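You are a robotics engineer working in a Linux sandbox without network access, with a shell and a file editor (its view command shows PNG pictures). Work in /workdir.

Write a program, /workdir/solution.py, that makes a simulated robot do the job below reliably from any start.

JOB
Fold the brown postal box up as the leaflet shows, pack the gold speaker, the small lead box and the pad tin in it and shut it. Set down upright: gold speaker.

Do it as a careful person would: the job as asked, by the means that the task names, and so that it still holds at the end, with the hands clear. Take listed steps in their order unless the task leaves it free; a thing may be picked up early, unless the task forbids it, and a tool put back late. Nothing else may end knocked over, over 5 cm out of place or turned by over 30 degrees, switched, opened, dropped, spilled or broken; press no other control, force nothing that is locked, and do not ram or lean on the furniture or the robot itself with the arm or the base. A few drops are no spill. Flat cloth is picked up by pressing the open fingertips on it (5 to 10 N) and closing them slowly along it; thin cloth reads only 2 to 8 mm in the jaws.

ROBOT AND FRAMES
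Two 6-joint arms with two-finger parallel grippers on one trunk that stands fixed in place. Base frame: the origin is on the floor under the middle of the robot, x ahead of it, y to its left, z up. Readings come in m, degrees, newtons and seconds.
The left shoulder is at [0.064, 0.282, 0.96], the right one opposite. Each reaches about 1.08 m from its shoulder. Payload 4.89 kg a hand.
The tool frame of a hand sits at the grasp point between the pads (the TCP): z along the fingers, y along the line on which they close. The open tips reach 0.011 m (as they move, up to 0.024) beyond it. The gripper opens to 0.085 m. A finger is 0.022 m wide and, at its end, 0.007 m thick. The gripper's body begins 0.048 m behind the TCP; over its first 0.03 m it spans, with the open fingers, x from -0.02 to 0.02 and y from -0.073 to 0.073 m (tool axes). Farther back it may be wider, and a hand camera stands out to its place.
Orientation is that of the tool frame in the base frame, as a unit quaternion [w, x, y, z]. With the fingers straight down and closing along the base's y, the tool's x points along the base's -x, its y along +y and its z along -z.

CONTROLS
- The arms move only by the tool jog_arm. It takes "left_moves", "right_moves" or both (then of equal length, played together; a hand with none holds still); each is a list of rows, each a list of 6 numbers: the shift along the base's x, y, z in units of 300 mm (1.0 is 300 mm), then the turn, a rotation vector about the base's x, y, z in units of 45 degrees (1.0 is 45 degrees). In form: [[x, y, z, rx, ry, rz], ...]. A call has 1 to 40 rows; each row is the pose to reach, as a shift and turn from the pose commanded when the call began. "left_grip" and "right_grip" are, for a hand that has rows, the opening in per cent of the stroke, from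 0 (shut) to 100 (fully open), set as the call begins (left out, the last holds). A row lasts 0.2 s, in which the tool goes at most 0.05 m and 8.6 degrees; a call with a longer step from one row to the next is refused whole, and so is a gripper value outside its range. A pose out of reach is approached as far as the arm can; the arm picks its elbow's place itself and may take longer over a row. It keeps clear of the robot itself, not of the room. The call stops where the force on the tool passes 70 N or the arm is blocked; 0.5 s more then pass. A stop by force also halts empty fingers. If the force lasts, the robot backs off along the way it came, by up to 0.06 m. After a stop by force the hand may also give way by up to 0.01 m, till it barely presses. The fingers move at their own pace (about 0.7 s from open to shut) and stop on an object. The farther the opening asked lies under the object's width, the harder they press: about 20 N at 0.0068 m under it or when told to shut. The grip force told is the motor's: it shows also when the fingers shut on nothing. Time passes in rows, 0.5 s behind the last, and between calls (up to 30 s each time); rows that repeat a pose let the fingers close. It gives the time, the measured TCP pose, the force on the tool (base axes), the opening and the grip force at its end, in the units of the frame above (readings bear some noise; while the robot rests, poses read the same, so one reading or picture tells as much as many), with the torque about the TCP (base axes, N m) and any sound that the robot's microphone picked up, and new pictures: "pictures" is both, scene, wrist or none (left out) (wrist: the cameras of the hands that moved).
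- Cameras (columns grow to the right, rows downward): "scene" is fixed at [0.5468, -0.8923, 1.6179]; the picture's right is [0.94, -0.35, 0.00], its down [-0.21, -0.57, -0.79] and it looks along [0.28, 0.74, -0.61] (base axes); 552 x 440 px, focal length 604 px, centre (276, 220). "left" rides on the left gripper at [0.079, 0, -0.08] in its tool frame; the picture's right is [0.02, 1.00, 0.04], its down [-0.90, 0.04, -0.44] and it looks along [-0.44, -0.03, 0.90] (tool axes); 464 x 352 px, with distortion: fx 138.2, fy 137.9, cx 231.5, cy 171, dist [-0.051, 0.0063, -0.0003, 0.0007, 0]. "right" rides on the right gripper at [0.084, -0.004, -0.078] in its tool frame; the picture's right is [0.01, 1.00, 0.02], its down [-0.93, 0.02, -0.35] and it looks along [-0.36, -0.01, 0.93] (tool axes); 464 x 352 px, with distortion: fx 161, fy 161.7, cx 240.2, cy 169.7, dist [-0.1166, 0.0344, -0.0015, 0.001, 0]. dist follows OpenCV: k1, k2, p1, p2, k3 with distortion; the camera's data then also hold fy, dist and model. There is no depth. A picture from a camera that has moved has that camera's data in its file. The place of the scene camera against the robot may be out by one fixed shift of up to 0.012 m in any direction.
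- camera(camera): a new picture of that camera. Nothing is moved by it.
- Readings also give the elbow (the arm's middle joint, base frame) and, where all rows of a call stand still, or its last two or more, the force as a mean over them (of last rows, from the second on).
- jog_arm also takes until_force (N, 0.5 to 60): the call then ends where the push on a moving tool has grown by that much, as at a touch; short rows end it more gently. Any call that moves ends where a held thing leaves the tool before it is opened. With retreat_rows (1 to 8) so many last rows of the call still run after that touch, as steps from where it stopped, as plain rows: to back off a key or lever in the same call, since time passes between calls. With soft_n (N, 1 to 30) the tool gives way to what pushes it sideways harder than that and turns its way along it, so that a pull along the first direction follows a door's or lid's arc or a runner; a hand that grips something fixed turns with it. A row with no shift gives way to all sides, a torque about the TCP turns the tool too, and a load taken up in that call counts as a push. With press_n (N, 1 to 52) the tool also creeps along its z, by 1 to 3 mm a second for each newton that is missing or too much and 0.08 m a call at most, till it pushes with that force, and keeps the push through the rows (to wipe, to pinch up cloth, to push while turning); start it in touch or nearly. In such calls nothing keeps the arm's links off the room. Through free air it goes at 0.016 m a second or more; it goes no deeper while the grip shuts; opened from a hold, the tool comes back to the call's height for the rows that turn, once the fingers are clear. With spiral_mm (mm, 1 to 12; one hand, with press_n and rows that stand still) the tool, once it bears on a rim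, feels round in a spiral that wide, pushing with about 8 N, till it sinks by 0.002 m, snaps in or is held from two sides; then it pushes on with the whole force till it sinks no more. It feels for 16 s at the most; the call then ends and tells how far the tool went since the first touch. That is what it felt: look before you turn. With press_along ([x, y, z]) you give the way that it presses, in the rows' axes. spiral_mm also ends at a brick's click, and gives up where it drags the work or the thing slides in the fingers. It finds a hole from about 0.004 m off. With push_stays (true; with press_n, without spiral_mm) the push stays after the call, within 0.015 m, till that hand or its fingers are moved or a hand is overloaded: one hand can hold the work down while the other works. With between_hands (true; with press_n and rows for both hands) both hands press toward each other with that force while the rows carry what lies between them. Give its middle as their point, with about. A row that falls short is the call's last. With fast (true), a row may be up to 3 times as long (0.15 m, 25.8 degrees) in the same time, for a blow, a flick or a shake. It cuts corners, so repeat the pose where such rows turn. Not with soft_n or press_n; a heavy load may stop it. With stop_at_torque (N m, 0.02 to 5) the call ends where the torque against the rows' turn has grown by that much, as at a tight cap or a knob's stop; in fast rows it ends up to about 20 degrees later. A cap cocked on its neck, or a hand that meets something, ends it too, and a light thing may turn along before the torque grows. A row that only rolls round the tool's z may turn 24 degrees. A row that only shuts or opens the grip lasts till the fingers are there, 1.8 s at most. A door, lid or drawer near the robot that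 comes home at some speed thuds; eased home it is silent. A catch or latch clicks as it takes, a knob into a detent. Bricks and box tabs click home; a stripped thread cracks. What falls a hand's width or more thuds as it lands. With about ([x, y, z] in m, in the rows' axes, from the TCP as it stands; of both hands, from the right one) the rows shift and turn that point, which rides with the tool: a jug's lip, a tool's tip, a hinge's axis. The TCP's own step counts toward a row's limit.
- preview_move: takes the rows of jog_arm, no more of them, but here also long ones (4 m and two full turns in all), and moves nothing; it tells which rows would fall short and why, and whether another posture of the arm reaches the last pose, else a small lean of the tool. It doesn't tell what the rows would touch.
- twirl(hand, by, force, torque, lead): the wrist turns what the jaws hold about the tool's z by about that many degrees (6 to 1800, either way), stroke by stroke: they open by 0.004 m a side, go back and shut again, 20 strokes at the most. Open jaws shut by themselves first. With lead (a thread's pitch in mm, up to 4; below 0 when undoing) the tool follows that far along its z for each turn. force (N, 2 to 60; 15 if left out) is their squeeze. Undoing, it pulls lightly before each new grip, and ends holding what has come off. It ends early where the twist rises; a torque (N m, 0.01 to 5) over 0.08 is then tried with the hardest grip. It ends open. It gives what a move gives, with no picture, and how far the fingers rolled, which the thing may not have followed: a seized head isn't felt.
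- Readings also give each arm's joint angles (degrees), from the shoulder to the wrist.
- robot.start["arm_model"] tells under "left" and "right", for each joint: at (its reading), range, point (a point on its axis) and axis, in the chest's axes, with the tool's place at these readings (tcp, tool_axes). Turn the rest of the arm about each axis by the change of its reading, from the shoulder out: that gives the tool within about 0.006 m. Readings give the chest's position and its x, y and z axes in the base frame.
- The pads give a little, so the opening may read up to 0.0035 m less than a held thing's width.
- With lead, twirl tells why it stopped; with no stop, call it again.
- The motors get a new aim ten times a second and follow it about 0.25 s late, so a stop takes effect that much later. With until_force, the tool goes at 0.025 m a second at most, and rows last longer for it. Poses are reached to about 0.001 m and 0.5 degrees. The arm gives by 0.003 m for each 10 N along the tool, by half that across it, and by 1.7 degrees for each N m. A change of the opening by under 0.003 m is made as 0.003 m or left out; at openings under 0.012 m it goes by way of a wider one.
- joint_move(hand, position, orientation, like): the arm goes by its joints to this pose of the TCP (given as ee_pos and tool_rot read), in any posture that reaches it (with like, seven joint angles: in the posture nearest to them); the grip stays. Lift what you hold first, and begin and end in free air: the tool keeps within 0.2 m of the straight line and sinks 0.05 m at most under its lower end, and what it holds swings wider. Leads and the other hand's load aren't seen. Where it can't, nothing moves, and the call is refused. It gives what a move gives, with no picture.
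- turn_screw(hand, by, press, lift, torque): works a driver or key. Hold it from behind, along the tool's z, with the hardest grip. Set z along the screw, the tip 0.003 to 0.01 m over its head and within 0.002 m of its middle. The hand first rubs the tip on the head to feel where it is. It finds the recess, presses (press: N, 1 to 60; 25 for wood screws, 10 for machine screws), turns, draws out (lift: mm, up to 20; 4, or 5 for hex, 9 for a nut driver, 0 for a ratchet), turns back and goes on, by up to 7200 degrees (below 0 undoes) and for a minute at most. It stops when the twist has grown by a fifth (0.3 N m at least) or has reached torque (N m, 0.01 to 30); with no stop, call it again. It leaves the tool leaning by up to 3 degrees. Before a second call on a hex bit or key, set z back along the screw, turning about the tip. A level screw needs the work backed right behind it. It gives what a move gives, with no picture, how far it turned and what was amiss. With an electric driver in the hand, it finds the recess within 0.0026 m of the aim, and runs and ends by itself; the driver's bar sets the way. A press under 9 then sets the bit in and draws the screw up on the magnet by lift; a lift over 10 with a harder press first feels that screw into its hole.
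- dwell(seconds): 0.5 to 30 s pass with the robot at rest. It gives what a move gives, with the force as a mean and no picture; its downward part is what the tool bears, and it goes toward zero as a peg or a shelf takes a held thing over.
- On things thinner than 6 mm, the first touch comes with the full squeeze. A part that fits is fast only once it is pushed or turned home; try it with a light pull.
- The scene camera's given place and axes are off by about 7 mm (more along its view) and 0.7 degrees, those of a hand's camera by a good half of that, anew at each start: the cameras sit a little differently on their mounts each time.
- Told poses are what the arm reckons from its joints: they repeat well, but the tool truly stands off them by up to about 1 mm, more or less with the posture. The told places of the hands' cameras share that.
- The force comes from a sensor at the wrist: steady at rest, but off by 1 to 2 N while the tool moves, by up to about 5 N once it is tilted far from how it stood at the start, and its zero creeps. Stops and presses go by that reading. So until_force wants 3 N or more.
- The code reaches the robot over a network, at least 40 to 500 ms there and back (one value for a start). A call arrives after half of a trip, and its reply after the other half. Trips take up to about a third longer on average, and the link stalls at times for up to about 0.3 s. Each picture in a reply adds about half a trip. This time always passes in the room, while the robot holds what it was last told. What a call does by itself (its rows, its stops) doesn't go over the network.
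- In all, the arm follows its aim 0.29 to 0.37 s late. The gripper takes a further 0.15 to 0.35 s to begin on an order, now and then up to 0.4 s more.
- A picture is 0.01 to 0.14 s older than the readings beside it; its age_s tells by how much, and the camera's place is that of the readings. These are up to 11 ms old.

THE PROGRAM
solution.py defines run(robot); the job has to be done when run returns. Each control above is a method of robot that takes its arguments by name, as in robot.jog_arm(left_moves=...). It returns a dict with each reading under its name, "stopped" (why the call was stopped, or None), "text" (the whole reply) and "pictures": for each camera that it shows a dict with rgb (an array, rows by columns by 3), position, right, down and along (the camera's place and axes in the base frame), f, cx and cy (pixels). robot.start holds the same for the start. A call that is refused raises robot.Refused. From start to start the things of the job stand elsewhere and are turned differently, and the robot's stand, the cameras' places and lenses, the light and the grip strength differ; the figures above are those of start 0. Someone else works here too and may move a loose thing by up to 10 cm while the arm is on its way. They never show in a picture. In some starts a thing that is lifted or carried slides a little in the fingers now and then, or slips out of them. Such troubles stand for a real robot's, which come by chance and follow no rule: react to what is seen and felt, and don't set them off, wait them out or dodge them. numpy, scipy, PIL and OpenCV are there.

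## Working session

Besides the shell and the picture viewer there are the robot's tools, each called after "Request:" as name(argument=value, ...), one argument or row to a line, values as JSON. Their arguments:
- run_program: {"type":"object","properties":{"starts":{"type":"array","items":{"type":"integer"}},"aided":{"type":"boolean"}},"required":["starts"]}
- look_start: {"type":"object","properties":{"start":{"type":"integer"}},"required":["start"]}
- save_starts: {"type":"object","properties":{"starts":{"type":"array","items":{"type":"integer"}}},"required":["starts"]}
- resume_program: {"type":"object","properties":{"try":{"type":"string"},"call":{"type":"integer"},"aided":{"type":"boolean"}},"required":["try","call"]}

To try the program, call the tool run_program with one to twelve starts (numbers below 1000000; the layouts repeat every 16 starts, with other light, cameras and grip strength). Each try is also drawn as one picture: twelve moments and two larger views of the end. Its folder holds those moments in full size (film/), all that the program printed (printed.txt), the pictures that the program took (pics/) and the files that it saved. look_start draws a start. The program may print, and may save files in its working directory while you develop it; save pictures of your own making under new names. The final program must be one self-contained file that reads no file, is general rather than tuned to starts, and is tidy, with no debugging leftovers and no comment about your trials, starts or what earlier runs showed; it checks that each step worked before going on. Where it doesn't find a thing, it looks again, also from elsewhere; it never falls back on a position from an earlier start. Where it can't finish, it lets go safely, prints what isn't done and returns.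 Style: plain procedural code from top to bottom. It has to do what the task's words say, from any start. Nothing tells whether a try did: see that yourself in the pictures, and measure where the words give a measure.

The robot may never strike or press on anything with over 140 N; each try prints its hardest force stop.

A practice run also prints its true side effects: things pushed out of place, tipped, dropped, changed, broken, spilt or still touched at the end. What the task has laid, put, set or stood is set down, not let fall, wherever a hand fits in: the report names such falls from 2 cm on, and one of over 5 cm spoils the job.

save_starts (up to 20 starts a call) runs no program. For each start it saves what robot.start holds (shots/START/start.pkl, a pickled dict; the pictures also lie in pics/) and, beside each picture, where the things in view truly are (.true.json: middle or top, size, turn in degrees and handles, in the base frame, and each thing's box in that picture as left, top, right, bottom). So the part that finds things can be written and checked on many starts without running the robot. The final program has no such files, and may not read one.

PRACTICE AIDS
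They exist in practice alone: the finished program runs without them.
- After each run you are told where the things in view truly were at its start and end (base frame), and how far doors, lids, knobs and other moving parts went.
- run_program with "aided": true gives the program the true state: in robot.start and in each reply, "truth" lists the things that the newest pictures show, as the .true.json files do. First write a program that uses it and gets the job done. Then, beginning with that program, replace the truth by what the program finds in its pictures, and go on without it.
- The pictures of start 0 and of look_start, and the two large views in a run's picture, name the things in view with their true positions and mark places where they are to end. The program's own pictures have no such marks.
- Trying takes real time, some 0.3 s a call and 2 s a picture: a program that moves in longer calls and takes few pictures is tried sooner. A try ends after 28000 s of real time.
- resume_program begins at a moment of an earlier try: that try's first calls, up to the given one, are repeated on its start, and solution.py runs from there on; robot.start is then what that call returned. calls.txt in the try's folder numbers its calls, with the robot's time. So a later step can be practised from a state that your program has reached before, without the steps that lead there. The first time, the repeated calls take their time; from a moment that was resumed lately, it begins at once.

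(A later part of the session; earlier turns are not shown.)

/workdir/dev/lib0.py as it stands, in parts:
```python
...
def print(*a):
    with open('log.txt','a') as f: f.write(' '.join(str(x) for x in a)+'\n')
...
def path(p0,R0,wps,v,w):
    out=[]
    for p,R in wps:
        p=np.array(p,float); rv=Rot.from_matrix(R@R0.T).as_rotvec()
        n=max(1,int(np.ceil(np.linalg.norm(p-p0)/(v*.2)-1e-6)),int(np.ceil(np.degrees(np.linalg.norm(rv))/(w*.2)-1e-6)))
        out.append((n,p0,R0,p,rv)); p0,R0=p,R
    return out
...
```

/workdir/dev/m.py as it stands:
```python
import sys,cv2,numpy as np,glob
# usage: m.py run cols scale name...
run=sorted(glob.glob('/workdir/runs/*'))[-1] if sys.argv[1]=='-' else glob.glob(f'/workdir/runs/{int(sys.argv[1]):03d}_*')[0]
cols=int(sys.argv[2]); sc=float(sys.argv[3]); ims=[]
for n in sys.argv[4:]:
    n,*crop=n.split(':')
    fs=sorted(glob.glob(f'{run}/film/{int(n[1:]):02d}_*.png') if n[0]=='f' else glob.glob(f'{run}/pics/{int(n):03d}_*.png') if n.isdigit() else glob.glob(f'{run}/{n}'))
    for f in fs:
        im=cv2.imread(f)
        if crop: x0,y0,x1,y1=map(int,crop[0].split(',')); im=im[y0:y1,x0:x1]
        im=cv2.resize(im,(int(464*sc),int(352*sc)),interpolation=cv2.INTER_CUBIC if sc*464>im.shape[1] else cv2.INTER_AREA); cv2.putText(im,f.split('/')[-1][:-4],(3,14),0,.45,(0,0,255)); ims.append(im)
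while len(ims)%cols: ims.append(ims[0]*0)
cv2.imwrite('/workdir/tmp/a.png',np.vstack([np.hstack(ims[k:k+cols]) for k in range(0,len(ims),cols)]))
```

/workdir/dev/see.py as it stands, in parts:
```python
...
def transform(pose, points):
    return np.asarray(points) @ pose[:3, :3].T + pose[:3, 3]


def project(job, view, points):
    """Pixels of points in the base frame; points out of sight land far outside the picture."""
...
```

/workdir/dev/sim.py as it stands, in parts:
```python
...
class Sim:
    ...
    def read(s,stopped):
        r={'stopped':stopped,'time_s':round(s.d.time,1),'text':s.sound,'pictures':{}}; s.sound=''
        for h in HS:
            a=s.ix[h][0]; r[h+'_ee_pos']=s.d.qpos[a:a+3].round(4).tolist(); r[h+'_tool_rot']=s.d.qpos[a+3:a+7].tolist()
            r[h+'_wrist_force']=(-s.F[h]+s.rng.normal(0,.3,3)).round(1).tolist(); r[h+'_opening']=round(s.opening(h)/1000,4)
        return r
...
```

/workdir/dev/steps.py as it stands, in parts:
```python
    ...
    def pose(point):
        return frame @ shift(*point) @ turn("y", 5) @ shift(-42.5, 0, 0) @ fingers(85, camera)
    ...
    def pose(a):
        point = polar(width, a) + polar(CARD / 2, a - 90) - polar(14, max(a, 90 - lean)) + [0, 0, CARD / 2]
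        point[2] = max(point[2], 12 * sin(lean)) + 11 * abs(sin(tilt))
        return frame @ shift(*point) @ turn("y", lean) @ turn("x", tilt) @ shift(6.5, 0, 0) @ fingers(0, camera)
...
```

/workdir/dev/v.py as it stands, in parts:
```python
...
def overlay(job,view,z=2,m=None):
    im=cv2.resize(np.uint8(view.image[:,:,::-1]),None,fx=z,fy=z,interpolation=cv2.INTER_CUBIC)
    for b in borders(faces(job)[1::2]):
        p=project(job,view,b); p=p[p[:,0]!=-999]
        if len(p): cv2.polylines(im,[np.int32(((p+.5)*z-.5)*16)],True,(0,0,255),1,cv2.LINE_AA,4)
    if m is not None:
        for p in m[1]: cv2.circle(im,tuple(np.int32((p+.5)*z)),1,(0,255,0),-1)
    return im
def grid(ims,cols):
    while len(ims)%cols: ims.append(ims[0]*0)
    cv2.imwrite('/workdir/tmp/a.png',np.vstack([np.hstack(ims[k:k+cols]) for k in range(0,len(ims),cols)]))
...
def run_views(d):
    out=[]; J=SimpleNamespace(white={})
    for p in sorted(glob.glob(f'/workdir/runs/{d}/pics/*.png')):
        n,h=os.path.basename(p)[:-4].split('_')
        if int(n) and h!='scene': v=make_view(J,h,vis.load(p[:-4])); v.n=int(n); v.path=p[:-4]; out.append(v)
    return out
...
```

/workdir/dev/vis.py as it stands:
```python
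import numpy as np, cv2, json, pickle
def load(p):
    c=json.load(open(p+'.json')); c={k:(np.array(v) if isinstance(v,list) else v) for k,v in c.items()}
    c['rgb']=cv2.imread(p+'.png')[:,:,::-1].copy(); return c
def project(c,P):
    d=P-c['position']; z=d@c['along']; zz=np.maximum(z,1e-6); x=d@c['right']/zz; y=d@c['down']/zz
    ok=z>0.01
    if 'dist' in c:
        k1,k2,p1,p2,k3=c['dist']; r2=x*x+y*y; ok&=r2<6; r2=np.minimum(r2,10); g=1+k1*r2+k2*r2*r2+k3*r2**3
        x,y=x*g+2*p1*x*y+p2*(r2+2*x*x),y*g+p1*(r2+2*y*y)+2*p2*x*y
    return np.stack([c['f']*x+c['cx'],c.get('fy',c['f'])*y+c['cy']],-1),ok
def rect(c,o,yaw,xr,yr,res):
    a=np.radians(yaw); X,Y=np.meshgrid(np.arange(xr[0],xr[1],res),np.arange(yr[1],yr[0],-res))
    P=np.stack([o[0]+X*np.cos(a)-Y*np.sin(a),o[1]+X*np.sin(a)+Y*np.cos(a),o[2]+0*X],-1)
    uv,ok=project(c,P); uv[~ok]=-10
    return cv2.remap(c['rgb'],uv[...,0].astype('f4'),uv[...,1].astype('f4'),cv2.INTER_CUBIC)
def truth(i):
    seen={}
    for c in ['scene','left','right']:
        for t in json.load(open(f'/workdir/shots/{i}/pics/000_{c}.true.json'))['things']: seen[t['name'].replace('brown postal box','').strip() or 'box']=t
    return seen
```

View /workdir/tmp/a.png

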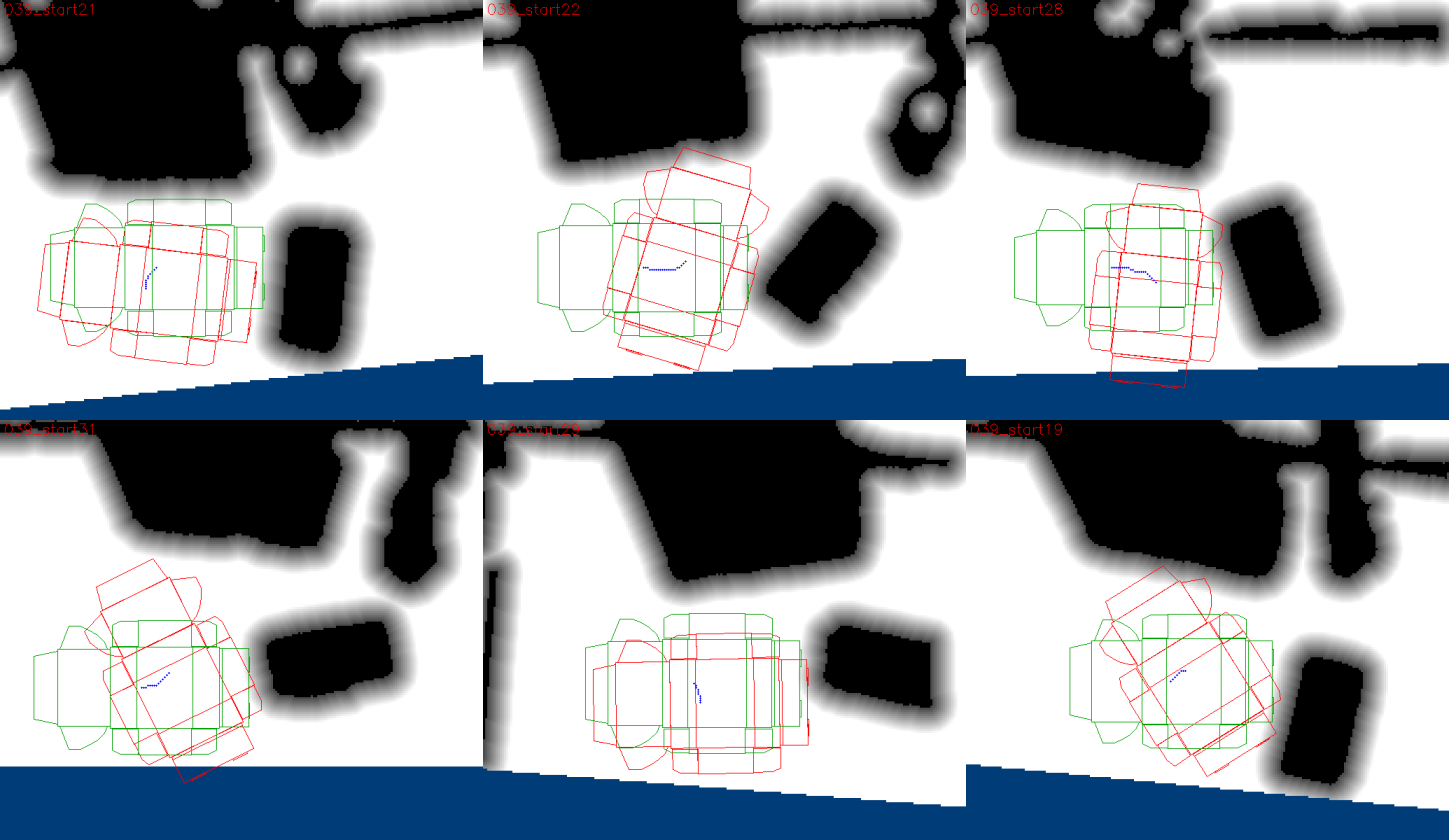

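```bash
cd /workdir && python3 dev/l.py 039_start19 0 1 h | cut -c1-520; ls runs/039_start19 runs/039_start19/film
```

```text
##### 039_start19
== 0 find the flat box call 0
1 find_blank 3.8 L o85.2 R o85.2 > []; L R #S 0.57 #F 803 [2,-2,-8,0.0]
== 1 lay it ready call 5
6 drag 15.7 L o0.0 R o0.0
7 press 17.3 L [-6,-1,23] e[0,0,9]; l [-5,-1,22] R [-7,-4,23] e[-1,-1,9] > [2,-2,-8,0.0] #S 0.39 #F 161 [-2,-3,-8,0.2]
11 drag 25.1 L e[81,18,7] R e[-48,-62,6] stopped in row 21 (right hand): the force on the tool passed its limit at 96 N (the readings are from after the stop); the commanded pose is now the measured on; L R > [17,3,-8,43.2] #S 0.95 #F 556 [-1,-4,-8,-0.3]; L o0.0 R o0.0
16 press 33.8 L [-6,0,21] e[0,1,9]; l [-5,0,21] R [-3,-4,22] e[0,0,8] > [-1,-4,-8,-0.3] #S 0.41 #F 113 [-1,-2,-8,-0.8]
20 drag 42.0 L [10,0,15] e[4,1,6] R [-15,-1,24] e[-3,2,8]; L R > [12,8,-8,33.5] #S 0.96 #F 588 [-1,-4,-8,0.0]; L o0.0 R o0.0
25 press 50.4 L [-7,0,22] e[0,0,9]; l [-6,0,21] R [-5,-4,23] e[-1,0,8] > [-1,-4,-8,0.0] #S 0.41 #F 97 [-1,-2,-8,-0.4]
29 drag 58.4 L [5,-13,23] e[3,-4,9] R [4,-14,22] e[3,-4,9]; L R > [17,-2,-8,27.5] #S 0.97 #F 628 [-2,-4,-8,0.4]; L o0.0 R o0.0
34 press 66.8 L [-6,0,22] e[-1,0,9]; l [-5,0,21] R [-6,-4,23] e[-1,0,9] > [-2,-4,-8,0.4] #S 0.40 #F 139 [-1,-3,-8,0.1]
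38 drag 74.0 L [9,-11,22] e[4,-2,9] R [-12,-6,25] e[-3,-1,9]; L R > [17,-3,-8,25.7] #S 0.97 #F 621 [-2,-4,-8,0.6]; L o0.0 R o0.0
43 press 82.3 L [-7,-1,22] e[0,1,9]; l [-6,-1,22] R [-6,-5,22] e[0,0,9] > [-2,-4,-8,0.6] #S 0.40 #F 127 [-1,-2,-8,0.2]
47 drag 88.2 L [12,-3,21] e[5,0,9] R [-15,-5,23] e[-4,0,9]; L R > [18,-3,-8,23.6] #S 0.97 #F 642 [-1,-4,-8,-0.2]; L o0.0 R o0.0
52 press 96.6 L [-6,-1,22] e[0,1,9]; l [-5,-1,21] R [-7,-4,22] e[-1,0,9] > [-2,-4,-8,-0.2] #S 0.40 #F 128 [-1,-2,-8,-0.5]
56 drag 103.3 L [13,-1,21] e[5,1,9] R [-14,1,24] e[-3,2,9]; L R > [17,-3,-8,23.7] #S 0.97 #F 617 [-1,-4,-8,0.3]; L o0.0 R o0.0
61 press 112.0 L [-5,-1,23] e[0,0,9]; l [-4,0,22] R [-6,-5,22] e[0,1,8] > [-1,-4,-8,0.3] #S 0.41 #F 133 [-1,-2,-8,0.0]
65 drag 118.4 L [13,-1,21] e[6,1,9] R [-15,-1,22] e[-4,2,9]; L R > [16,-3,-8,23.7] #S 0.97 #F 644 [-1,-4,-8,0.5]; L o0.0 R o0.0
70 press 127.0 L [-6,-1,23] e[-1,1,9]; l [-5,0,22] R [-4,-4,22] e[0,0,9] > [-1,-4,-8,0.5] #S 0.41 #F 120 [-0,-2,-8,0.3]
74 drag 133.4 L [13,-1,21] e[5,1,9] R [-15,1,24] e[-4,2,9]; L R > [17,-3,-8,22.7] #S 0.97 #F 626 [-1,-4,-8,-0.1]
runs/039_start19:
calls.txt
film
film.png
log.txt
pics
printed.txt
solution.py
state0.pkl
state1.pkl

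runs/039_start19/film:
00_0s.png
01_16s.png
02_25s.png
03_42s.png
04_58s.png
05_65s.png
06_81s.png
07_88s.png
08_103s.png
09_118s.png
10_125s.png
11_137s.png
```

```bash
cd /workdir && python3 dev/l.py 039_start26 4 4 | cut -c1-700; python3 dev/l.py 039_start20 7 7 | cut -c1-420; python3 dev/l.py 039_start27 7 7 | cut -c1-420
```

```text
##### 039_start26
== 4 roll and lock the front wall call 144 > [-3,2,-0,1.5] rbe82 #S 0.82 #F 225 [0,-1,-0,0.1] 87,86,77,78,87,85
149 press 318.9 R [-4,-3,8] e[0,1,2]
150 lift_edge 320.1 R [-1,-3,4]
151 press 321.7 R [-2,-5,5]; R [-1,-12,5] e[0,-2,0]
153 lift_edge 326.5 R [0,-11,6] e[1,-3,1]; R; R [0,-1,2]; R [0,-2,0] e[0,1,-2]; R
158 roll_front 339.8 R e[0,1,-2] o58.4; R [2,0,6] e[1,2,2]; R [1,-1,4] e[1,1,2] o47.7; R [1,0,6] e[0,2,3] o40.3; R [0,-2,5] e[1,1,2] o31.9
163 roll_front 355.3 R e[0,2,3] o26.9 stopped in row 1 (right hand): the held thing left the tool; the commanded pose is now the measured one; L [-2,-2,32] e[2,2,10]; R [0,1,6] e[0,2,3] o26.9; R [1,4,12] e[1,2,7] o19.9; R [-1,11,16] e[1,5,9] o19.1; R [-1,1,2] e[1,6,11] o27.9; R [0,-4,2] e[1,5,10] o18.1; R [0,1,2] e[0,5,10] o26.5; R [-2,-4,1] e[1,4,10] o17.2; R [0,1,2] e[1,5,10] o26.0; R [-1,-5,2] e[0,4,10] o16.4; R [0,2,2] e[0,5,10] o25.2 > [-1,-2,-0,0.1] t82 i74 f88 rfe90 nfe90 rs89 ns89
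176 lock_front 380.7 R e[1,4,9] o60.5 > i47 t56 ns87 rs85 f51 rfe84 nfe85
182 hold_down 388.8 L
183 press 390.6 L [-6,-4,33] e[1,0,10]
184 hold_down 391.6 L [0,-2,34] e[4,2,10]
186 press 395.5 R [-4,-10,12] e[1,-1,5]
187 lift_edge 396.7 R [-1,-6,6] e[1,-1,2]
188 press 398.4 R [-3,-8,14] e[2,-1,6]; R [-1,-9,14] e[2,-1,7]; R [-2,-8,15] e[2,0,7]; R [-1,-7,16] e[2,0,8]; R [-2,-7,17] e[2,0,8]; R [-1,-6,16] e[2,1,9]
194 lift_edge 408.9 R [0,-4,-2]; R [0,-1,2]; R [-1,-6,4] e[1,-2,1]; R; R
199 roll_front 422.2 R o58.4; R [1,-3,3] e[1,-1,2]; R [3,-5,4] e[1,-1,2] o50.4; R [-1,-5,5] e[1,-1,3] o42.8; R [0,-6,6] e[1,-1,3] o36.7; R [-2,-4,9] e[1,-1,5] o32.8; R [-2,0,22] e[1,2,12] o33.6; R [1,0,9] e[1,0,4] o35.3; R [-2,-1,5] e[1,1,6] o48.1; R [0,-2,3] e[1,0,4] o35.7; R [0,2,3] e[1,1,5] o45.6; R [0,1,2] e[1,1,4] o0.0 > [0,-2,-0,-0.9] i73 rfe88 f5 t86 nfe88
212 lock_front 462.7 R [0,1,3] e[1,1,5] o61.9 > i47 t56 rfe84 nfe82 f14
218 hold_down 470.8 L [0,-2,0]
219 press 472.6 L [-6,-5,36] e[1,1,10]
220 hold_down 473.7 L [1,-2,35] e[3,2,10]
221 travel 475.9 R [1,0,6] e[1,1,2] o85.3
222 press 477.5 R [-1,5,10] e[1,2,4]
223 lift_edge 478.7 R [0,1,6]
224 press 480.4 R [2,-2,4]; R [1,-3,3]; R [1,-4,3]; R [-1,-4,3]; R [0,-4,3]; R [0,-4,4]; R [0,-3,3]; R [0,-3,3]; R [0,-2,4]
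233 lift_edge 495.2 R; R; R [1,-2,4]; R; R
238 roll_front 508.5 R o58.0; R [-1,-3,4] e[0,0,2]; R [1,-5,4] e[1,-1,2] o50.0; R [2,-4,4] e[1,-1,2] o42.8; R [2,-5,5] e[1,-1,3] o36.3; R [-1,-5,8] e[1,-1,4] o32.3; R [-2,-3,20] e[1,1,10] o34.4; R [1,-3,9] e[1,0,3] o35.3; R [0,2,3] e[1,0,4] o44.7; R [1,1,3] e[1,0,4] o0.0 > [2,-2,-0,-0.9] i76 rfe87 f4 t84 nfe87 rs83 ns85
249 lock_front 537.0 R [1,2,3] e[1,0,4] o62.4 > i49 t56 rfe84 f14 nfe82
255 hold_down 545.1 L
256 press 546.9 L [-6,-5,37] e[1,1,10]
257 hold_down 548.0 L [2,0,34] e[3,2,10]

##### 039_start20
== 7 pack the items call 222
226 take_front 544.3 R; R e[0,0,-2] o55.2; R e[0,0,-2] o30.0; R o9.9; R; R o9.7; R o40.5 > [-2,-0,-0,0.1] t90 i90 #S 0.86 #F 304 [0,0,-0,0.3] 33,-2,52,96,98,90,90 > [0,0,-0,0.3] #I gold speaker [-1.  1.] 93 #I small lead box [ 1. -1.] 0 #I pad tin [0. 1.] 149 #I gold speaker [0. 0.] 93
242 pick 576.4 R; R o49.6 #S 0.81 #F 262 [0,-0,-0,0.3] 33
248 set_down 589.5 R
249 press 591.1 R [0,0,-2]; R; R [-1,-1,4]
252 set_down 596.3 R o57.5; R e[0,0,-2]
254 place 599.9 R o85.3 #I gold speaker [0. 1.] 116 #I gold speaker None #I small lead box [1. 1.] 0 #I pad tin [ 0. -0.] 149 #I small lead box [0. 0.] 0
261 pick 613.3 R; R [0,-1,2] o42.0
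263 travel 618.1 R [-1,-1,-2] e[0,1,-2] heard: crack #S 0.79 #F 220 [0,-0,-0,0.3] 33
267 set_down 627.2 R
268 press 628.8 R; R [-2,-2,4]
270 set_down 632.5 R o50.8; R e[0,0,-2]
272 place 636.1 R [0,-1,-2] e[0,0,-2] o85.3 #I small lead box [ 0. -0.] 0 #I gold speaker None #I small lead box None #I pad tin [ 0. -0.] 149 #I pad tin [0. 1.] 149
279 pick 648.9 R; R o39.6 #S 0.78 #F 236 [0,-0,-0,0.3] 33
285 set_down 663.2 R
286 press 664.8 R; R [0,-1,2]
288 set_down 668.4 R e[1,0,-2] o48.0; R e[1,0,-2]
290 place 672.0 R o84.8 #I pad tin [0. 1.] 152

##### 039_start27
== 7 pack the items call 235
239 take_front 519.4 R; R o55.3; R o30.4; R o10.4; R; R [2,0,1] o9.5; R o40.0 > [0,-1,-1,0.3] t87 i92 l14 #S 0.90 #F 308 [-1,0,-1,0.4] 26,12,50,96,97,89,90 > [-1,0,-1,0.4] #I gold speaker [-4. -0.] 14 #I small lead box [-1.  2.] -2 #I pad tin [ 1. -1.] -130 #I gold speaker [-2.  1.] 14
255 pick 546.7 R; R o46.1 #S 0.81 #F 250 [-1,0,-1,0.3] 26
261 set_down 558.1 R
262 press 559.4 R; R; R [0,0,4] e[1,0,2]
265 set_down 563.8 R o54.4; R [2,1,0]
267 place 566.8 R o85.1 #I gold speaker [0. 1.] 16 #I gold speaker None #I small lead box [-1.  1.] 1 #I pad tin [1. 2.] -130 #I small lead box [-1.  1.] -2
274 pick 577.1 R
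275 pick 579.8 R [1,1,4] o31.7 heard: crack #S 0.80 #F 238 [-1,-0,-1,0.3] 26
280 set_down 588.5 R
281 press 589.9 R; R [2,0,3]; R [-1,-1,8] e[1,0,3]
284 set_down 594.2 R [2,0,1] o40.3; R
286 place 597.9 R o85.1 #I small lead box [-1.  1.] -3 #I gold speaker None #I small lead box None #I pad tin [1. 2.] -130 #I pad tin [-0.  0.] -130
293 pick 608.7 R [2,0,1]; R [2,0,1] o42.8 #S 0.77 #F 238 [-0,-0,-1,0.4] 26
299 set_down 620.2 R
300 press 621.5 R; R [1,1,3]; R [1,0,6] e[0,1,2]
303 set_down 625.9 R o51.1; R
305 place 628.9 R o85.1 #I pad tin [1. 1.] -99
```

```bash
cd /workdir
sed -i "s|^run=.*|run=glob.glob(f'/workdir/runs/{sys.argv[1]}'+('' if 'start' in sys.argv[1] else '_*'))[0]|" dev/m.py; ls runs/039_start19/pics | grep png | head -30 | tr '\n' ' '; python3 dev/m.py 039_start19 3 1.1 f0 f1 f2 f3 f4 f11; sed -n 9,13p runs/039_start19/calls.txt | cut -c1-400; python3 - <<'E'
import sys; sys.path.insert(0,'dev')
import vis,numpy as np
for i in range(32):
    t=vis.truth(i); print(i,[ (np.array(t[n]['size'])*1000).round().astype(int).tolist() if n in t else None for n in ('gold speaker','small lead box','pad tin')])
E
```

```text
000_left.png 000_right.png 000_scene.png 002_left.png 003_right.png 006_left.png 011_left.png 012_right.png 016_left.png 017_right.png 022_left.png 023_right.png 027_left.png 028_right.png 033_left.png 034_right.png 038_left.png 039_right.png 044_left.png 045_right.png 049_left.png 050_right.png 055_left.png 056_right.png 060_left.png 061_right.png 066_left.png 067_right.png 071_left.png 072_right.png 9 19.2 s camera
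10 19.6 s camera
11 25.1 s jog_arm
12 27.6 s jog_arm
13 27.8 s camera
0 [[49, 49, 51], [36, 46, 30], [39, 39, 25]]
1 [[50, 50, 52], [36, 46, 30], [38, 38, 25]]
2 [[50, 50, 51], [36, 46, 30], [42, 42, 22]]
3 [[48, 48, 50], [36, 46, 30], [39, 39, 23]]
4 [[50, 50, 52], [36, 46, 30], [40, 40, 23]]
5 [[48, 48, 50], [36, 46, 30], [44, 44, 25]]
6 [[47, 47, 48], [36, 46, 30], [42, 42, 24]]
7 [[49, 49, 50], [36, 46, 30], [43, 43, 26]]
8 [[49, 49, 51], [36, 46, 30], [42, 42, 25]]
9 [[50, 50, 52], [36, 46, 30], [43, 43, 23]]
10 [[47, 47, 49], [36, 46, 30], [43, 43, 23]]
11 [[46, 46, 48], [36, 46, 30], [43, 43, 23]]
12 [[48, 48, 50], [36, 46, 30], [43, 43, 25]]
13 [[46, 46, 48], [36, 46, 30], [45, 45, 24]]
14 [[48, 48, 49], [36, 46, 30], [43, 43, 24]]
15 [[47, 47, 49], [36, 46, 30], [44, 44, 26]]
16 [[49, 49, 51], [36, 46, 30], [39, 39, 25]]
17 [[50, 50, 52], [36, 46, 30], [38, 38, 25]]
18 [[50, 50, 51], [36, 46, 30], [42, 42, 22]]
19 [[48, 48, 50], [36, 46, 30], [39, 39, 23]]
20 [[50, 50, 52], [36, 46, 30], [40, 40, 23]]
21 [[48, 48, 50], [36, 46, 30], [44, 44, 25]]
22 [[47, 47, 48], [36, 46, 30], [42, 42, 24]]
23 [[49, 49, 50], [36, 46, 30], [43, 43, 26]]
24 [[49, 49, 51], [36, 46, 30], [42, 42, 25]]
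25 [[50, 50, 52], [36, 46, 30], [43, 43, 23]]
26 [[47, 47, 49], [36, 46, 30], [43, 43, 23]]
27 [[46, 46, 48], [36, 46, 30], [43, 43, 23]]
28 [[48, 48, 50], [36, 46, 30], [43, 43, 25]]
29 [[46, 46, 48], [36, 46, 30], [45, 45, 24]]
30 [[48, 48, 49], [36, 46, 30], [43, 43, 24]]
31 [[47, 47, 49], [36, 46, 30], [44, 44, 26]]
```

View /workdir/tmp/a.png

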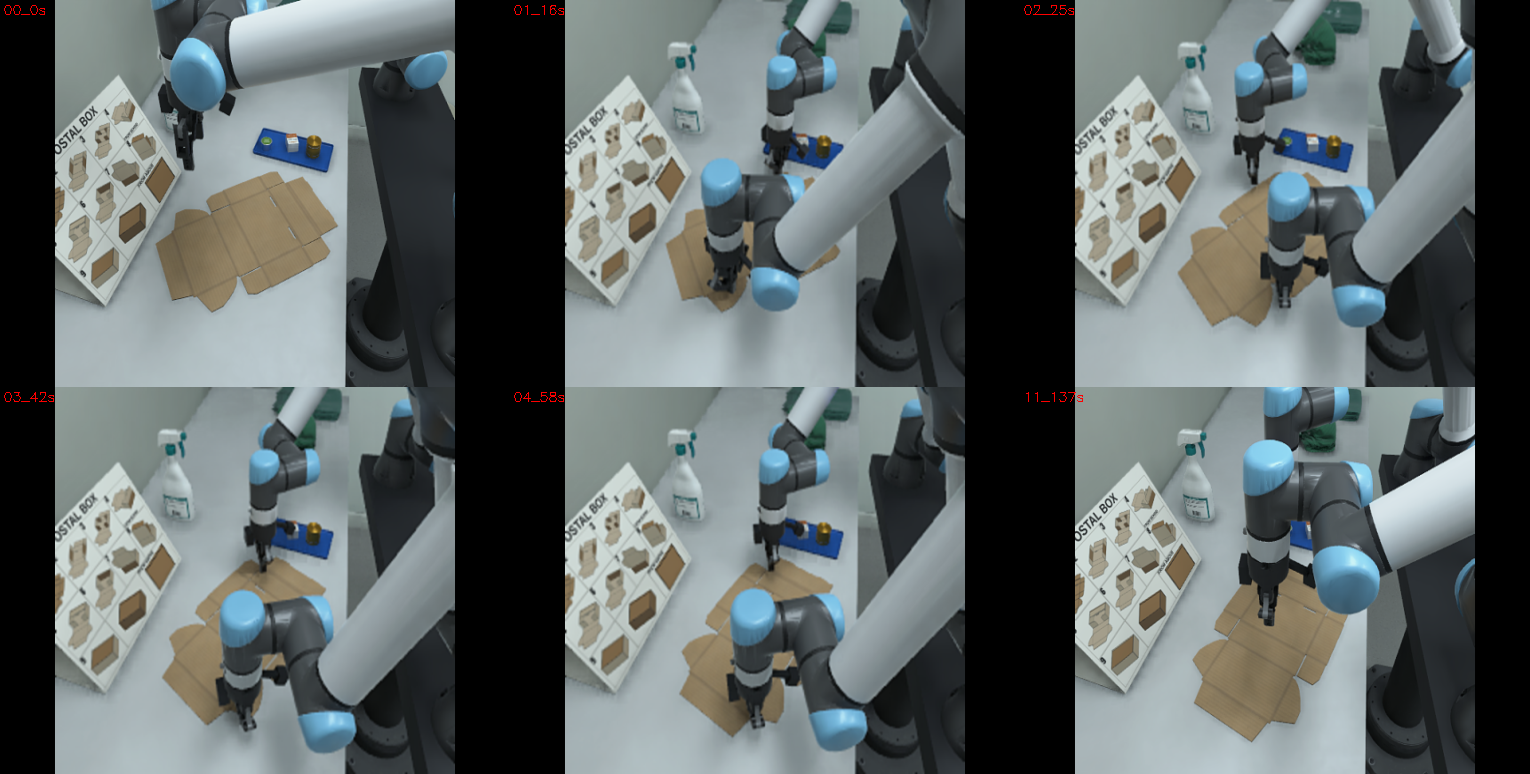

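```bash
cd /workdir
for d in runs/039_*; do echo -n "${d#runs/039_}: "; python3 dev/l.py ${d#runs/} 1 1 | grep -o "L R > \[[^]]*\]" | tr '\n' ' ' | cut -c1-150; echo; done; for s in 7 17 20 24 27 29; do python3 dev/l.py 039_start$s 4 4 | grep -A30 "roll_front" | tr '\n' ' ' | sed 's/.*o58\.[0-9];//' | cut -c1-900; echo; done
```

```text
start17: L R > [-5,4,-2,5.3] L R > [-4,-0,-2,0.9] 

start19: L R > [17,3,-8,43.2] L R > [12,8,-8,33.5] L R > [17,-2,-8,27.5] L R > [17,-3,-8,25.7] L R > [18,-3,-8,23.6] L R > [17,-3,-8,23.7] L R > [16,-3,-8,23.7

start20: L R > [-6,-9,-1,6.0] L R > [-2,-3,-1,0.9] 

start21: L R > [3,-7,-3,0.9] 

start22: L R > [-4,-4,-5,2.6] L R > [2,-3,-5,2.0] 

start24: L R > [-12,-6,-3,6.0] L R > [-5,-3,-3,1.0] 

start26: L R > [-11,-3,4,1.5] L R > [-5,-2,4,2.4] L R > [-4,2,4,1.0] 

start27: L R > [-3,-4,-2,4.2] L R > [3,-1,-2,3.3] L R > [-1,-1,-2,-0.1] 

start28: L R > [10,10,6,12.8] L R > [5,1,6,9.9] L R > [-0,-2,6,3.1] 

start29: L R > [16,4,-1,-0.9] L R > [9,-1,-1,-0.9] 

start31: L R > [-19,-15,-2,22.1] L R > [2,-5,-2,6.0] L R > [-1,-3,-2,2.0] 

start7: L R > [-20,-22,1,14.6] L R > [11,-5,1,8.2] L R > [6,-15,1,16.4] L R > [-1,-3,1,3.9] L R > [-1,0,1,1.0] 

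 R [2,1,6]; R [2,0,5] o47.6; R [-1,-3,7] e[1,0,2] o34.3 182 roll_front 361.4 R [0,0,5] e[0,-1,3] o33.7 stopped in row 2 (right hand): the held thing left the tool; the commanded pose is now the measured one; L [0,2,32] e[2,2,10]; R [1,-1,7] e[1,0,3] o33.7; R [0,0,14] e[1,1,6] o26.4; R [-2,0,22] e[1,2,10] o20.7; R [-2,1,17] e[1,2,8] o9.2 > [-0,-1,0,-0.0] t61 i118 f90 rfe90 nfe90 rs88 ns88 191 seat_tabs 376.9 R [0,0,14] e[1,1,5] o9.2 192 press 378.5 L [-2,0,25] e[0,0,9]; L [-6,3,51] e[0,1,20] > [-0,-1,-1,-0.0] t70 i110 195 seat_tabs 382.4 R e[1,2,4] o14.5 heard: click, click > t89 i91; L [-4,3,57] e[0,1,21]; L > t91 i88 

 R [-1,2,6] e[-1,1,4]; R [-1,1,4] e[-1,1,3] o47.9; R [-1,2,8] e[-1,2,5] o40.3; R [-1,1,6] e[0,1,4] o32.8; R [0,-2,8] e[0,1,4] o27.7; R [-1,-3,10] e[0,0,6] o20.2; R [0,-2,6] e[0,0,3] o9.4 > [0,-0,-1,0.5] t63 i117 f90 rfe90 nfe90 145 seat_tabs 369.7 R [1,1,2] o9.4 146 press 371.8 L [-5,0,23] e[0,0,9]; L [-6,2,51] e[0,0,20] > t70 i110 149 seat_tabs 376.8 R o14.4 heard: click, click > [0,-0,-1,-0.5] 1 t91 i89 rs89; L [-6,2,57] e[0,0,22]; L [-1,-2,-1] > [0,-0,-1,-0.5] t93 i86 ns90 

 R [0,2,6] e[0,1,3]; R [0,0,5] o47.6; R [0,-1,8] e[0,1,3] o41.2 142 roll_front 347.2 R [-1,0,2] e[1,1,5] o31.2 stopped in row 2 (right hand): the held thing left the tool; the commanded pose is now the measured one; L [3,-2,33] e[4,2,10]; R [0,-1,8] e[0,0,3] o31.2 145 roll_front 352.2 R e[0,1,3] o25.6 stopped in row 1 (right hand): the held thing left the tool; the commanded pose is now the measured one; L [2,1,33] e[4,2,10]; R [0,-2,5] e[1,0,4] o25.2; R [-2,-4,8] e[0,0,5] o15.3; R [2,3,3] e[0,1,2] o9.2 > [0,-1,-0,0.1] i122 t58 f90 rfe90 nfe90 153 seat_tabs 369.2 R o9.2 154 press 371.2 L [-3,1,28] e[0,0,10]; L [-6,1,53] e[0,0,20] > [-1,-0,-0,0.1] i119 t60 157 seat_tabs 376.8 R o14.0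 heard: click, click > [-1,-0,-1,0.1] t92 i88 rs89; L [-6,2,58] e[0,1,21]; L > [-1,-0,-0,0.1] t94 i86 ns90 

 R [0,2,5] e[1,1,2]; R [0,1,6] e[0,1,3] o48.5; R [-1,3,9] e[1,2,5] o40.1 140 roll_front 302.3 R [-2,-1,4] e[1,1,3] o31.5 stopped in row 2 (right hand): the held thing left the tool; the commanded pose is now the measured one; L [2,4,33] e[4,3,13]; R [4,4,4] e[1,1,3] o31.5; R [1,1,14] e[0,1,8] o27.2; R [-1,3,20] e[0,3,11] o21.7; R [0,3,18] e[0,2,9] o9.1 > [-1,-2,-1,-0.4] t59 i121 f90 rfe90 nfe90 rs88 ns88 149 seat_tabs 317.9 R [1,1,15] e[0,1,7] o9.1 150 press 319.6 L [-5,2,25] e[0,0,9]; L [-6,1,47] e[-1,0,20] > [-1,-1,-2,-0.4] t63 i117 153 seat_tabs 323.6 R e[1,1,6] o14.1 heard: click, click > [-1,-1,-2,-0.4] 1 t91 i89; L [-6,1,55] e[-1,0,23]; L > [-2,-1,-1,-0.4] i87 ns90 rs90 

 R [4,0,5] e[0,1,3]; R [1,0,6] e[0,0,4] o48.4 150 roll_front 330.6 R [1,0,4] e[0,1,4] o40.0 stopped in row 2 (right hand): the held thing left the tool; the commanded pose is now the measured one; L [2,0,31] e[3,1,10]; R [1,1,6] o40.3 153 roll_front 334.4 R [-1,-1,2] e[0,1,3] o33.1 stopped in row 2 (right hand): the held thing left the tool; the commanded pose is now the measured one; L [4,0,30] e[4,1,10]; R [0,2,6] e[0,1,3] o32.8 156 roll_front 338.0 R e[0,1,3] o26.5 stopped in row 1 (right hand): the held thing left the tool; the commanded pose is now the measured one; L [2,-1,31] e[3,1,10]; R [0,2,5] e[0,1,3] o25.9; R [-2,-1,11] e[0,1,6] o20.3; R [-2,10,15] e[0,5,9] o19.3; R [2,2,3] e[1,5,10] o27.5; R [1,-5,2] e[1,3,9] o16.0; R e[1,2,10] o24.5; R [0,-2,0] e[0,1,9] o10.1 > [1,-2,-1,0.3] t70 i110 f90 rfe90 nfe90 rs88 ns90 168 seat_tabs 363.1 R [0,1,12] e[2,1,6] o9.2 169 press 364.8 L [-

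 R [1,-2,10] e[0,1,2]; R [1,1,9] e[0,1,2] o48.1; R [0,1,8] e[0,1,3] o41.2 174 roll_front 374.5 R [0,0,3] e[0,1,3] o34.0 stopped in row 2 (right hand): the held thing left the tool; the commanded pose is now the measured one; L [1,0,27] e[3,1,10]; R [0,1,5] o33.7; R [-1,-2,15] e[0,0,6] o28.4; R [-4,2,23] e[0,2,10] o23.2; R [-4,-2,17] e[0,1,7] o9.2 > [1,-0,-0,-0.0] t58 i121 f90 rfe90 nfe90 rs88 ns88 183 seat_tabs 390.9 R [-2,-2,12] e[0,0,4] o9.2 184 press 392.7 L [-6,2,26] e[-1,0,9]; L [-8,6,55] e[-1,1,20] > [0,-0,-0,-0.0] t67 i113 187 seat_tabs 397.5 R e[1,0,3] o14.4 heard: click, click > [0,-0,-1,-0.0] t89 i90; L [-6,5,56] e[0,0,21]; L > [0,-0,-0,-0.0] t92 i87 ns90 rs90 
```

```bash
cd /workdir && cat > tmp/n.py <<'E'
exec(open('/workdir/dev/v.py').read())
ims=[]
for s in 28,17,31:
    d=f'039_start{s}'; job=SimpleNamespace(**pickle.load(open(f'runs/{d}/state2.pkl','rb'))[2])
    V=[v for v in run_views(d) if v.hand=='left' and abs(v.pose[2,3]-job.box[2,3]-241)<12 and abs(v.pose[0,3]-job.box[0,3])<30 and v.pose[1,3]<job.box[1,3]][:1]
    for v in V:
        z=5; im=overlay(job,v,z)
        for sx in -1,1:
          for x,y in (job.L/2+28,job.W/2+70),(job.L/2+7,-job.W/2-9.5-0.31*job.L):
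            p=project(job,v,transform(job.box,[[sx*x+a*5.3,y+b*11,2] for a,b in ((1,1),(1,-1),(-1,-1),(-1,1))])); cv2.polylines(im,[np.int32(((p+.5)*z-.5)*16)],True,(255,0,0),1,cv2.LINE_AA,4)
        for x,y in (-job.L/2-28,job.W/2+70),(job.L/2+7,-job.W/2-9.5-0.31*job.L):
            c=np.int32(project(job,v,transform(job.box,[x,y,0]))*z); ims.append(im[c[1]-170:c[1]+170,c[0]-200:c[0]+200])
grid(ims[::2]+ims[1::2],3)
E
python3 tmp/n.py
```

```text
Traceback (most recent call last):
  File "/workdir/tmp/n.py", line 13, in <module>
    grid(ims[::2]+ims[1::2],3)
    ~~~~^^^^^^^^^^^^^^^^^^^^^^
  File "<string>", line 22, in grid
ValueError: all the input array dimensions except for the concatenation axis must match exactly, but along dimension 0, the array at index 0 has size 340 and the array at index 1 has size 0
```

View /workdir/tmp/a.png

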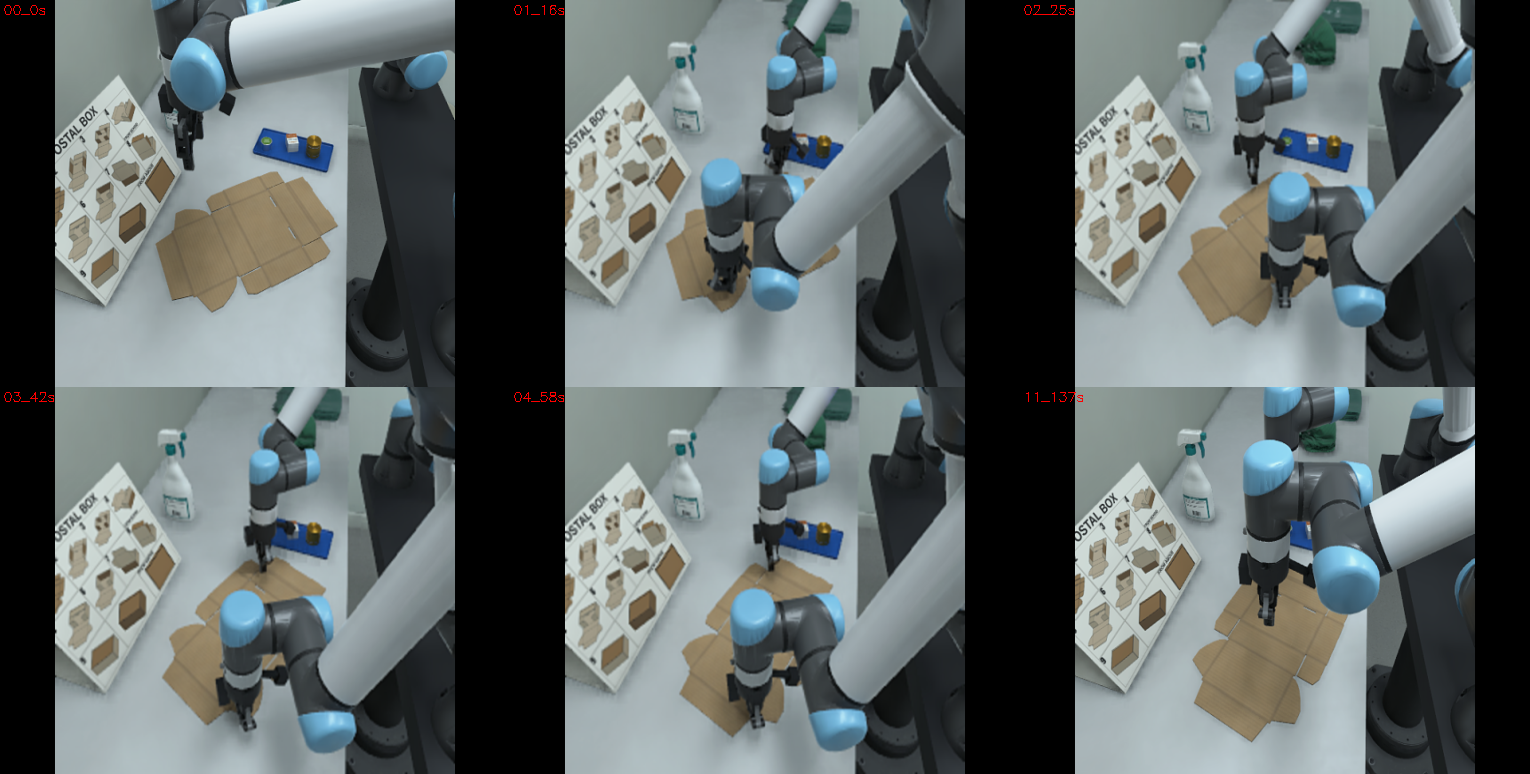

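```bash
cd /workdir && sed -i 's|ims.append(im\[c\[1\]-170:c\[1\]+170,c\[0\]-200:c\[0\]+200\])|ims.append(cv2.getRectSubPix(im,(400,340),tuple(map(float,c))))|; s|V=\[v for v in run_views(d) if .*|V=sorted([v for v in run_views(d) if v.hand=="left" and v.pose[2,3]-job.box[2,3]>300 and v.n>12],key=lambda v:np.linalg.norm(project(job,v,job.box[:3,3])-v.centre))[:1]|' tmp/n.py && python3 tmp/n.py
```

```text
(no output)
```

View /workdir/tmp/a.png

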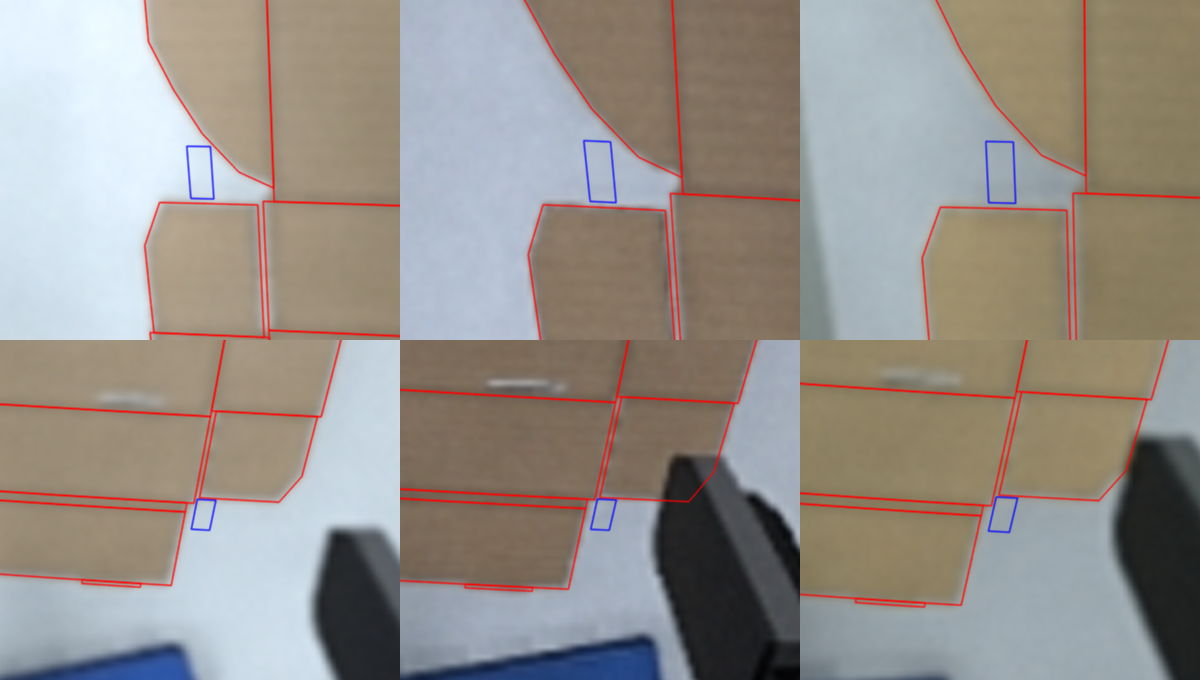

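```bash
cd /workdir && grep -E "^(15[6-9]|16[0-9]|17[0-6]) " runs/039_start27/log.txt | cut -c1-220; echo; grep -E "^(16[5-9]|17[0-9]|18[0-6]) " runs/039_start26/log.txt | cut -c1-200
```

```text
156 roll_front 338.0 l [0,-1,3] R e[0,1,3] o26.5 stopped in row 1 (right hand): the held thing left the tool; the commanded pose is now the measured one
157 roll_front 339.1 L [2,-1,31] e[3,1,10]
158 roll_front 340.1 l [2,-1,32] R [0,2,5] e[0,1,3] o25.9
159 roll_front 341.7 l [2,-1,31] R [-2,-1,11] e[0,1,6] o20.3
160 roll_front 343.6 l [2,-1,31] R [-2,10,15] e[0,5,9] o19.3
161 roll_front 346.2 l [2,-1,32] R [2,2,3] e[1,5,10] o27.5
162 roll_front 348.7 l [2,-1,31] R [1,-5,2] e[1,3,9] o16.0
163 roll_front 351.7 l [1,-1,32] R e[1,2,10] o24.5
164 roll_front 354.3 l [1,0,32] R [0,-2,0] e[0,1,9] o10.1
165 peek None box [1,-2,-1,0.3] 0 t70 i110 f90 rfe90 nbe81 rbe81 nfe90 rs88 ns90
166 travel 356.0 L
167 travel 361.3 L o0.0
168 seat_tabs 363.1 R [0,1,12] e[2,1,6] o9.2
169 press 364.8 L [-1,1,21] e[-1,0,8] r [1,1,10]
170 press 366.3 L [-6,1,56] e[-2,1,21] r [5,2,10]
171 peek None box [-1,-2,-1,0.3] 0 t76 i104 f90 rfe90 nfe90 ns90 rs89 nbe81 rbe81
172 seat_tabs 370.3 l [-5,1,52] R e[3,1,5] o14.0 heard: click, click
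173 peek None box [-1,-2,-1,0.3] 0 t95 f90 i85 nfe90 rfe90 ns90 rs90 nbe81 rbe81
174 seat_tabs 372.0 L [-3,1,58] e[-1,1,22]
175 seat_tabs 373.7 L
176 peek None box [-2,-2,-1,0.3] 0 t95 f90 i84 rfe90 nfe90 ns90 rs90 rbe81 nbe81

165 roll_front 357.5 l [-1,-2,32] R [0,1,6] e[0,2,3] o26.9
166 roll_front 359.2 l [-2,-2,31] R [1,4,12] e[1,2,7] o19.9
167 roll_front 361.3 l [-1,-2,31] R [-1,11,16] e[1,5,9] o19.1
168 roll_front 364.4 l [-2,-2,32] R [-1,1,2] e[1,6,11] o27.9
169 roll_front 367.0 l [-2,-1,32] R [0,-4,2] e[1,5,10] o18.1
170 roll_front 369.2 l [-2,-2,32] R [0,1,2] e[0,5,10] o26.5
171 roll_front 371.9 l [-2,-1,32] R [-2,-4,1] e[1,4,10] o17.2
172 roll_front 373.7 l [-2,-1,32] R [0,1,2] e[1,5,10] o26.0
173 roll_front 376.3 l [-1,-1,31] R [-1,-5,2] e[0,4,10] o16.4
174 roll_front 378.1 l [-1,-2,32] R [0,2,2] e[0,5,10] o25.2
175 peek None box [-1,-2,-0,0.1] 0 t82 i74 f88 rfe90 nbe81 rbe82 nfe90 rs89 ns89
176 lock_front 380.7 l [-1,-2,31] R e[1,4,9] o60.5
177 travel 382.3 l [-2,1,34] R
178 travel 383.9 l [-2,1,35] R
179 photograph None box [-1,-2,-0,0.1] 0 nbe81 rbe82 i47 t56 ns87 rs85 f51 rfe84 nfe85
180 travel 385.8 L [0,-2,0]
181 travel 387.6 L o0.0
182 hold_down 388.8 L
183 press 390.6 L [-6,-4,33] e[1,0,10]
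184 hold_down 391.6 L [0,-2,34] e[4,2,10]
185 travel 393.9 l [0,-2,35] R o85.3
186 press 395.5 l [0,-2,34] R [-4,-10,12] e[1,-1,5]
```

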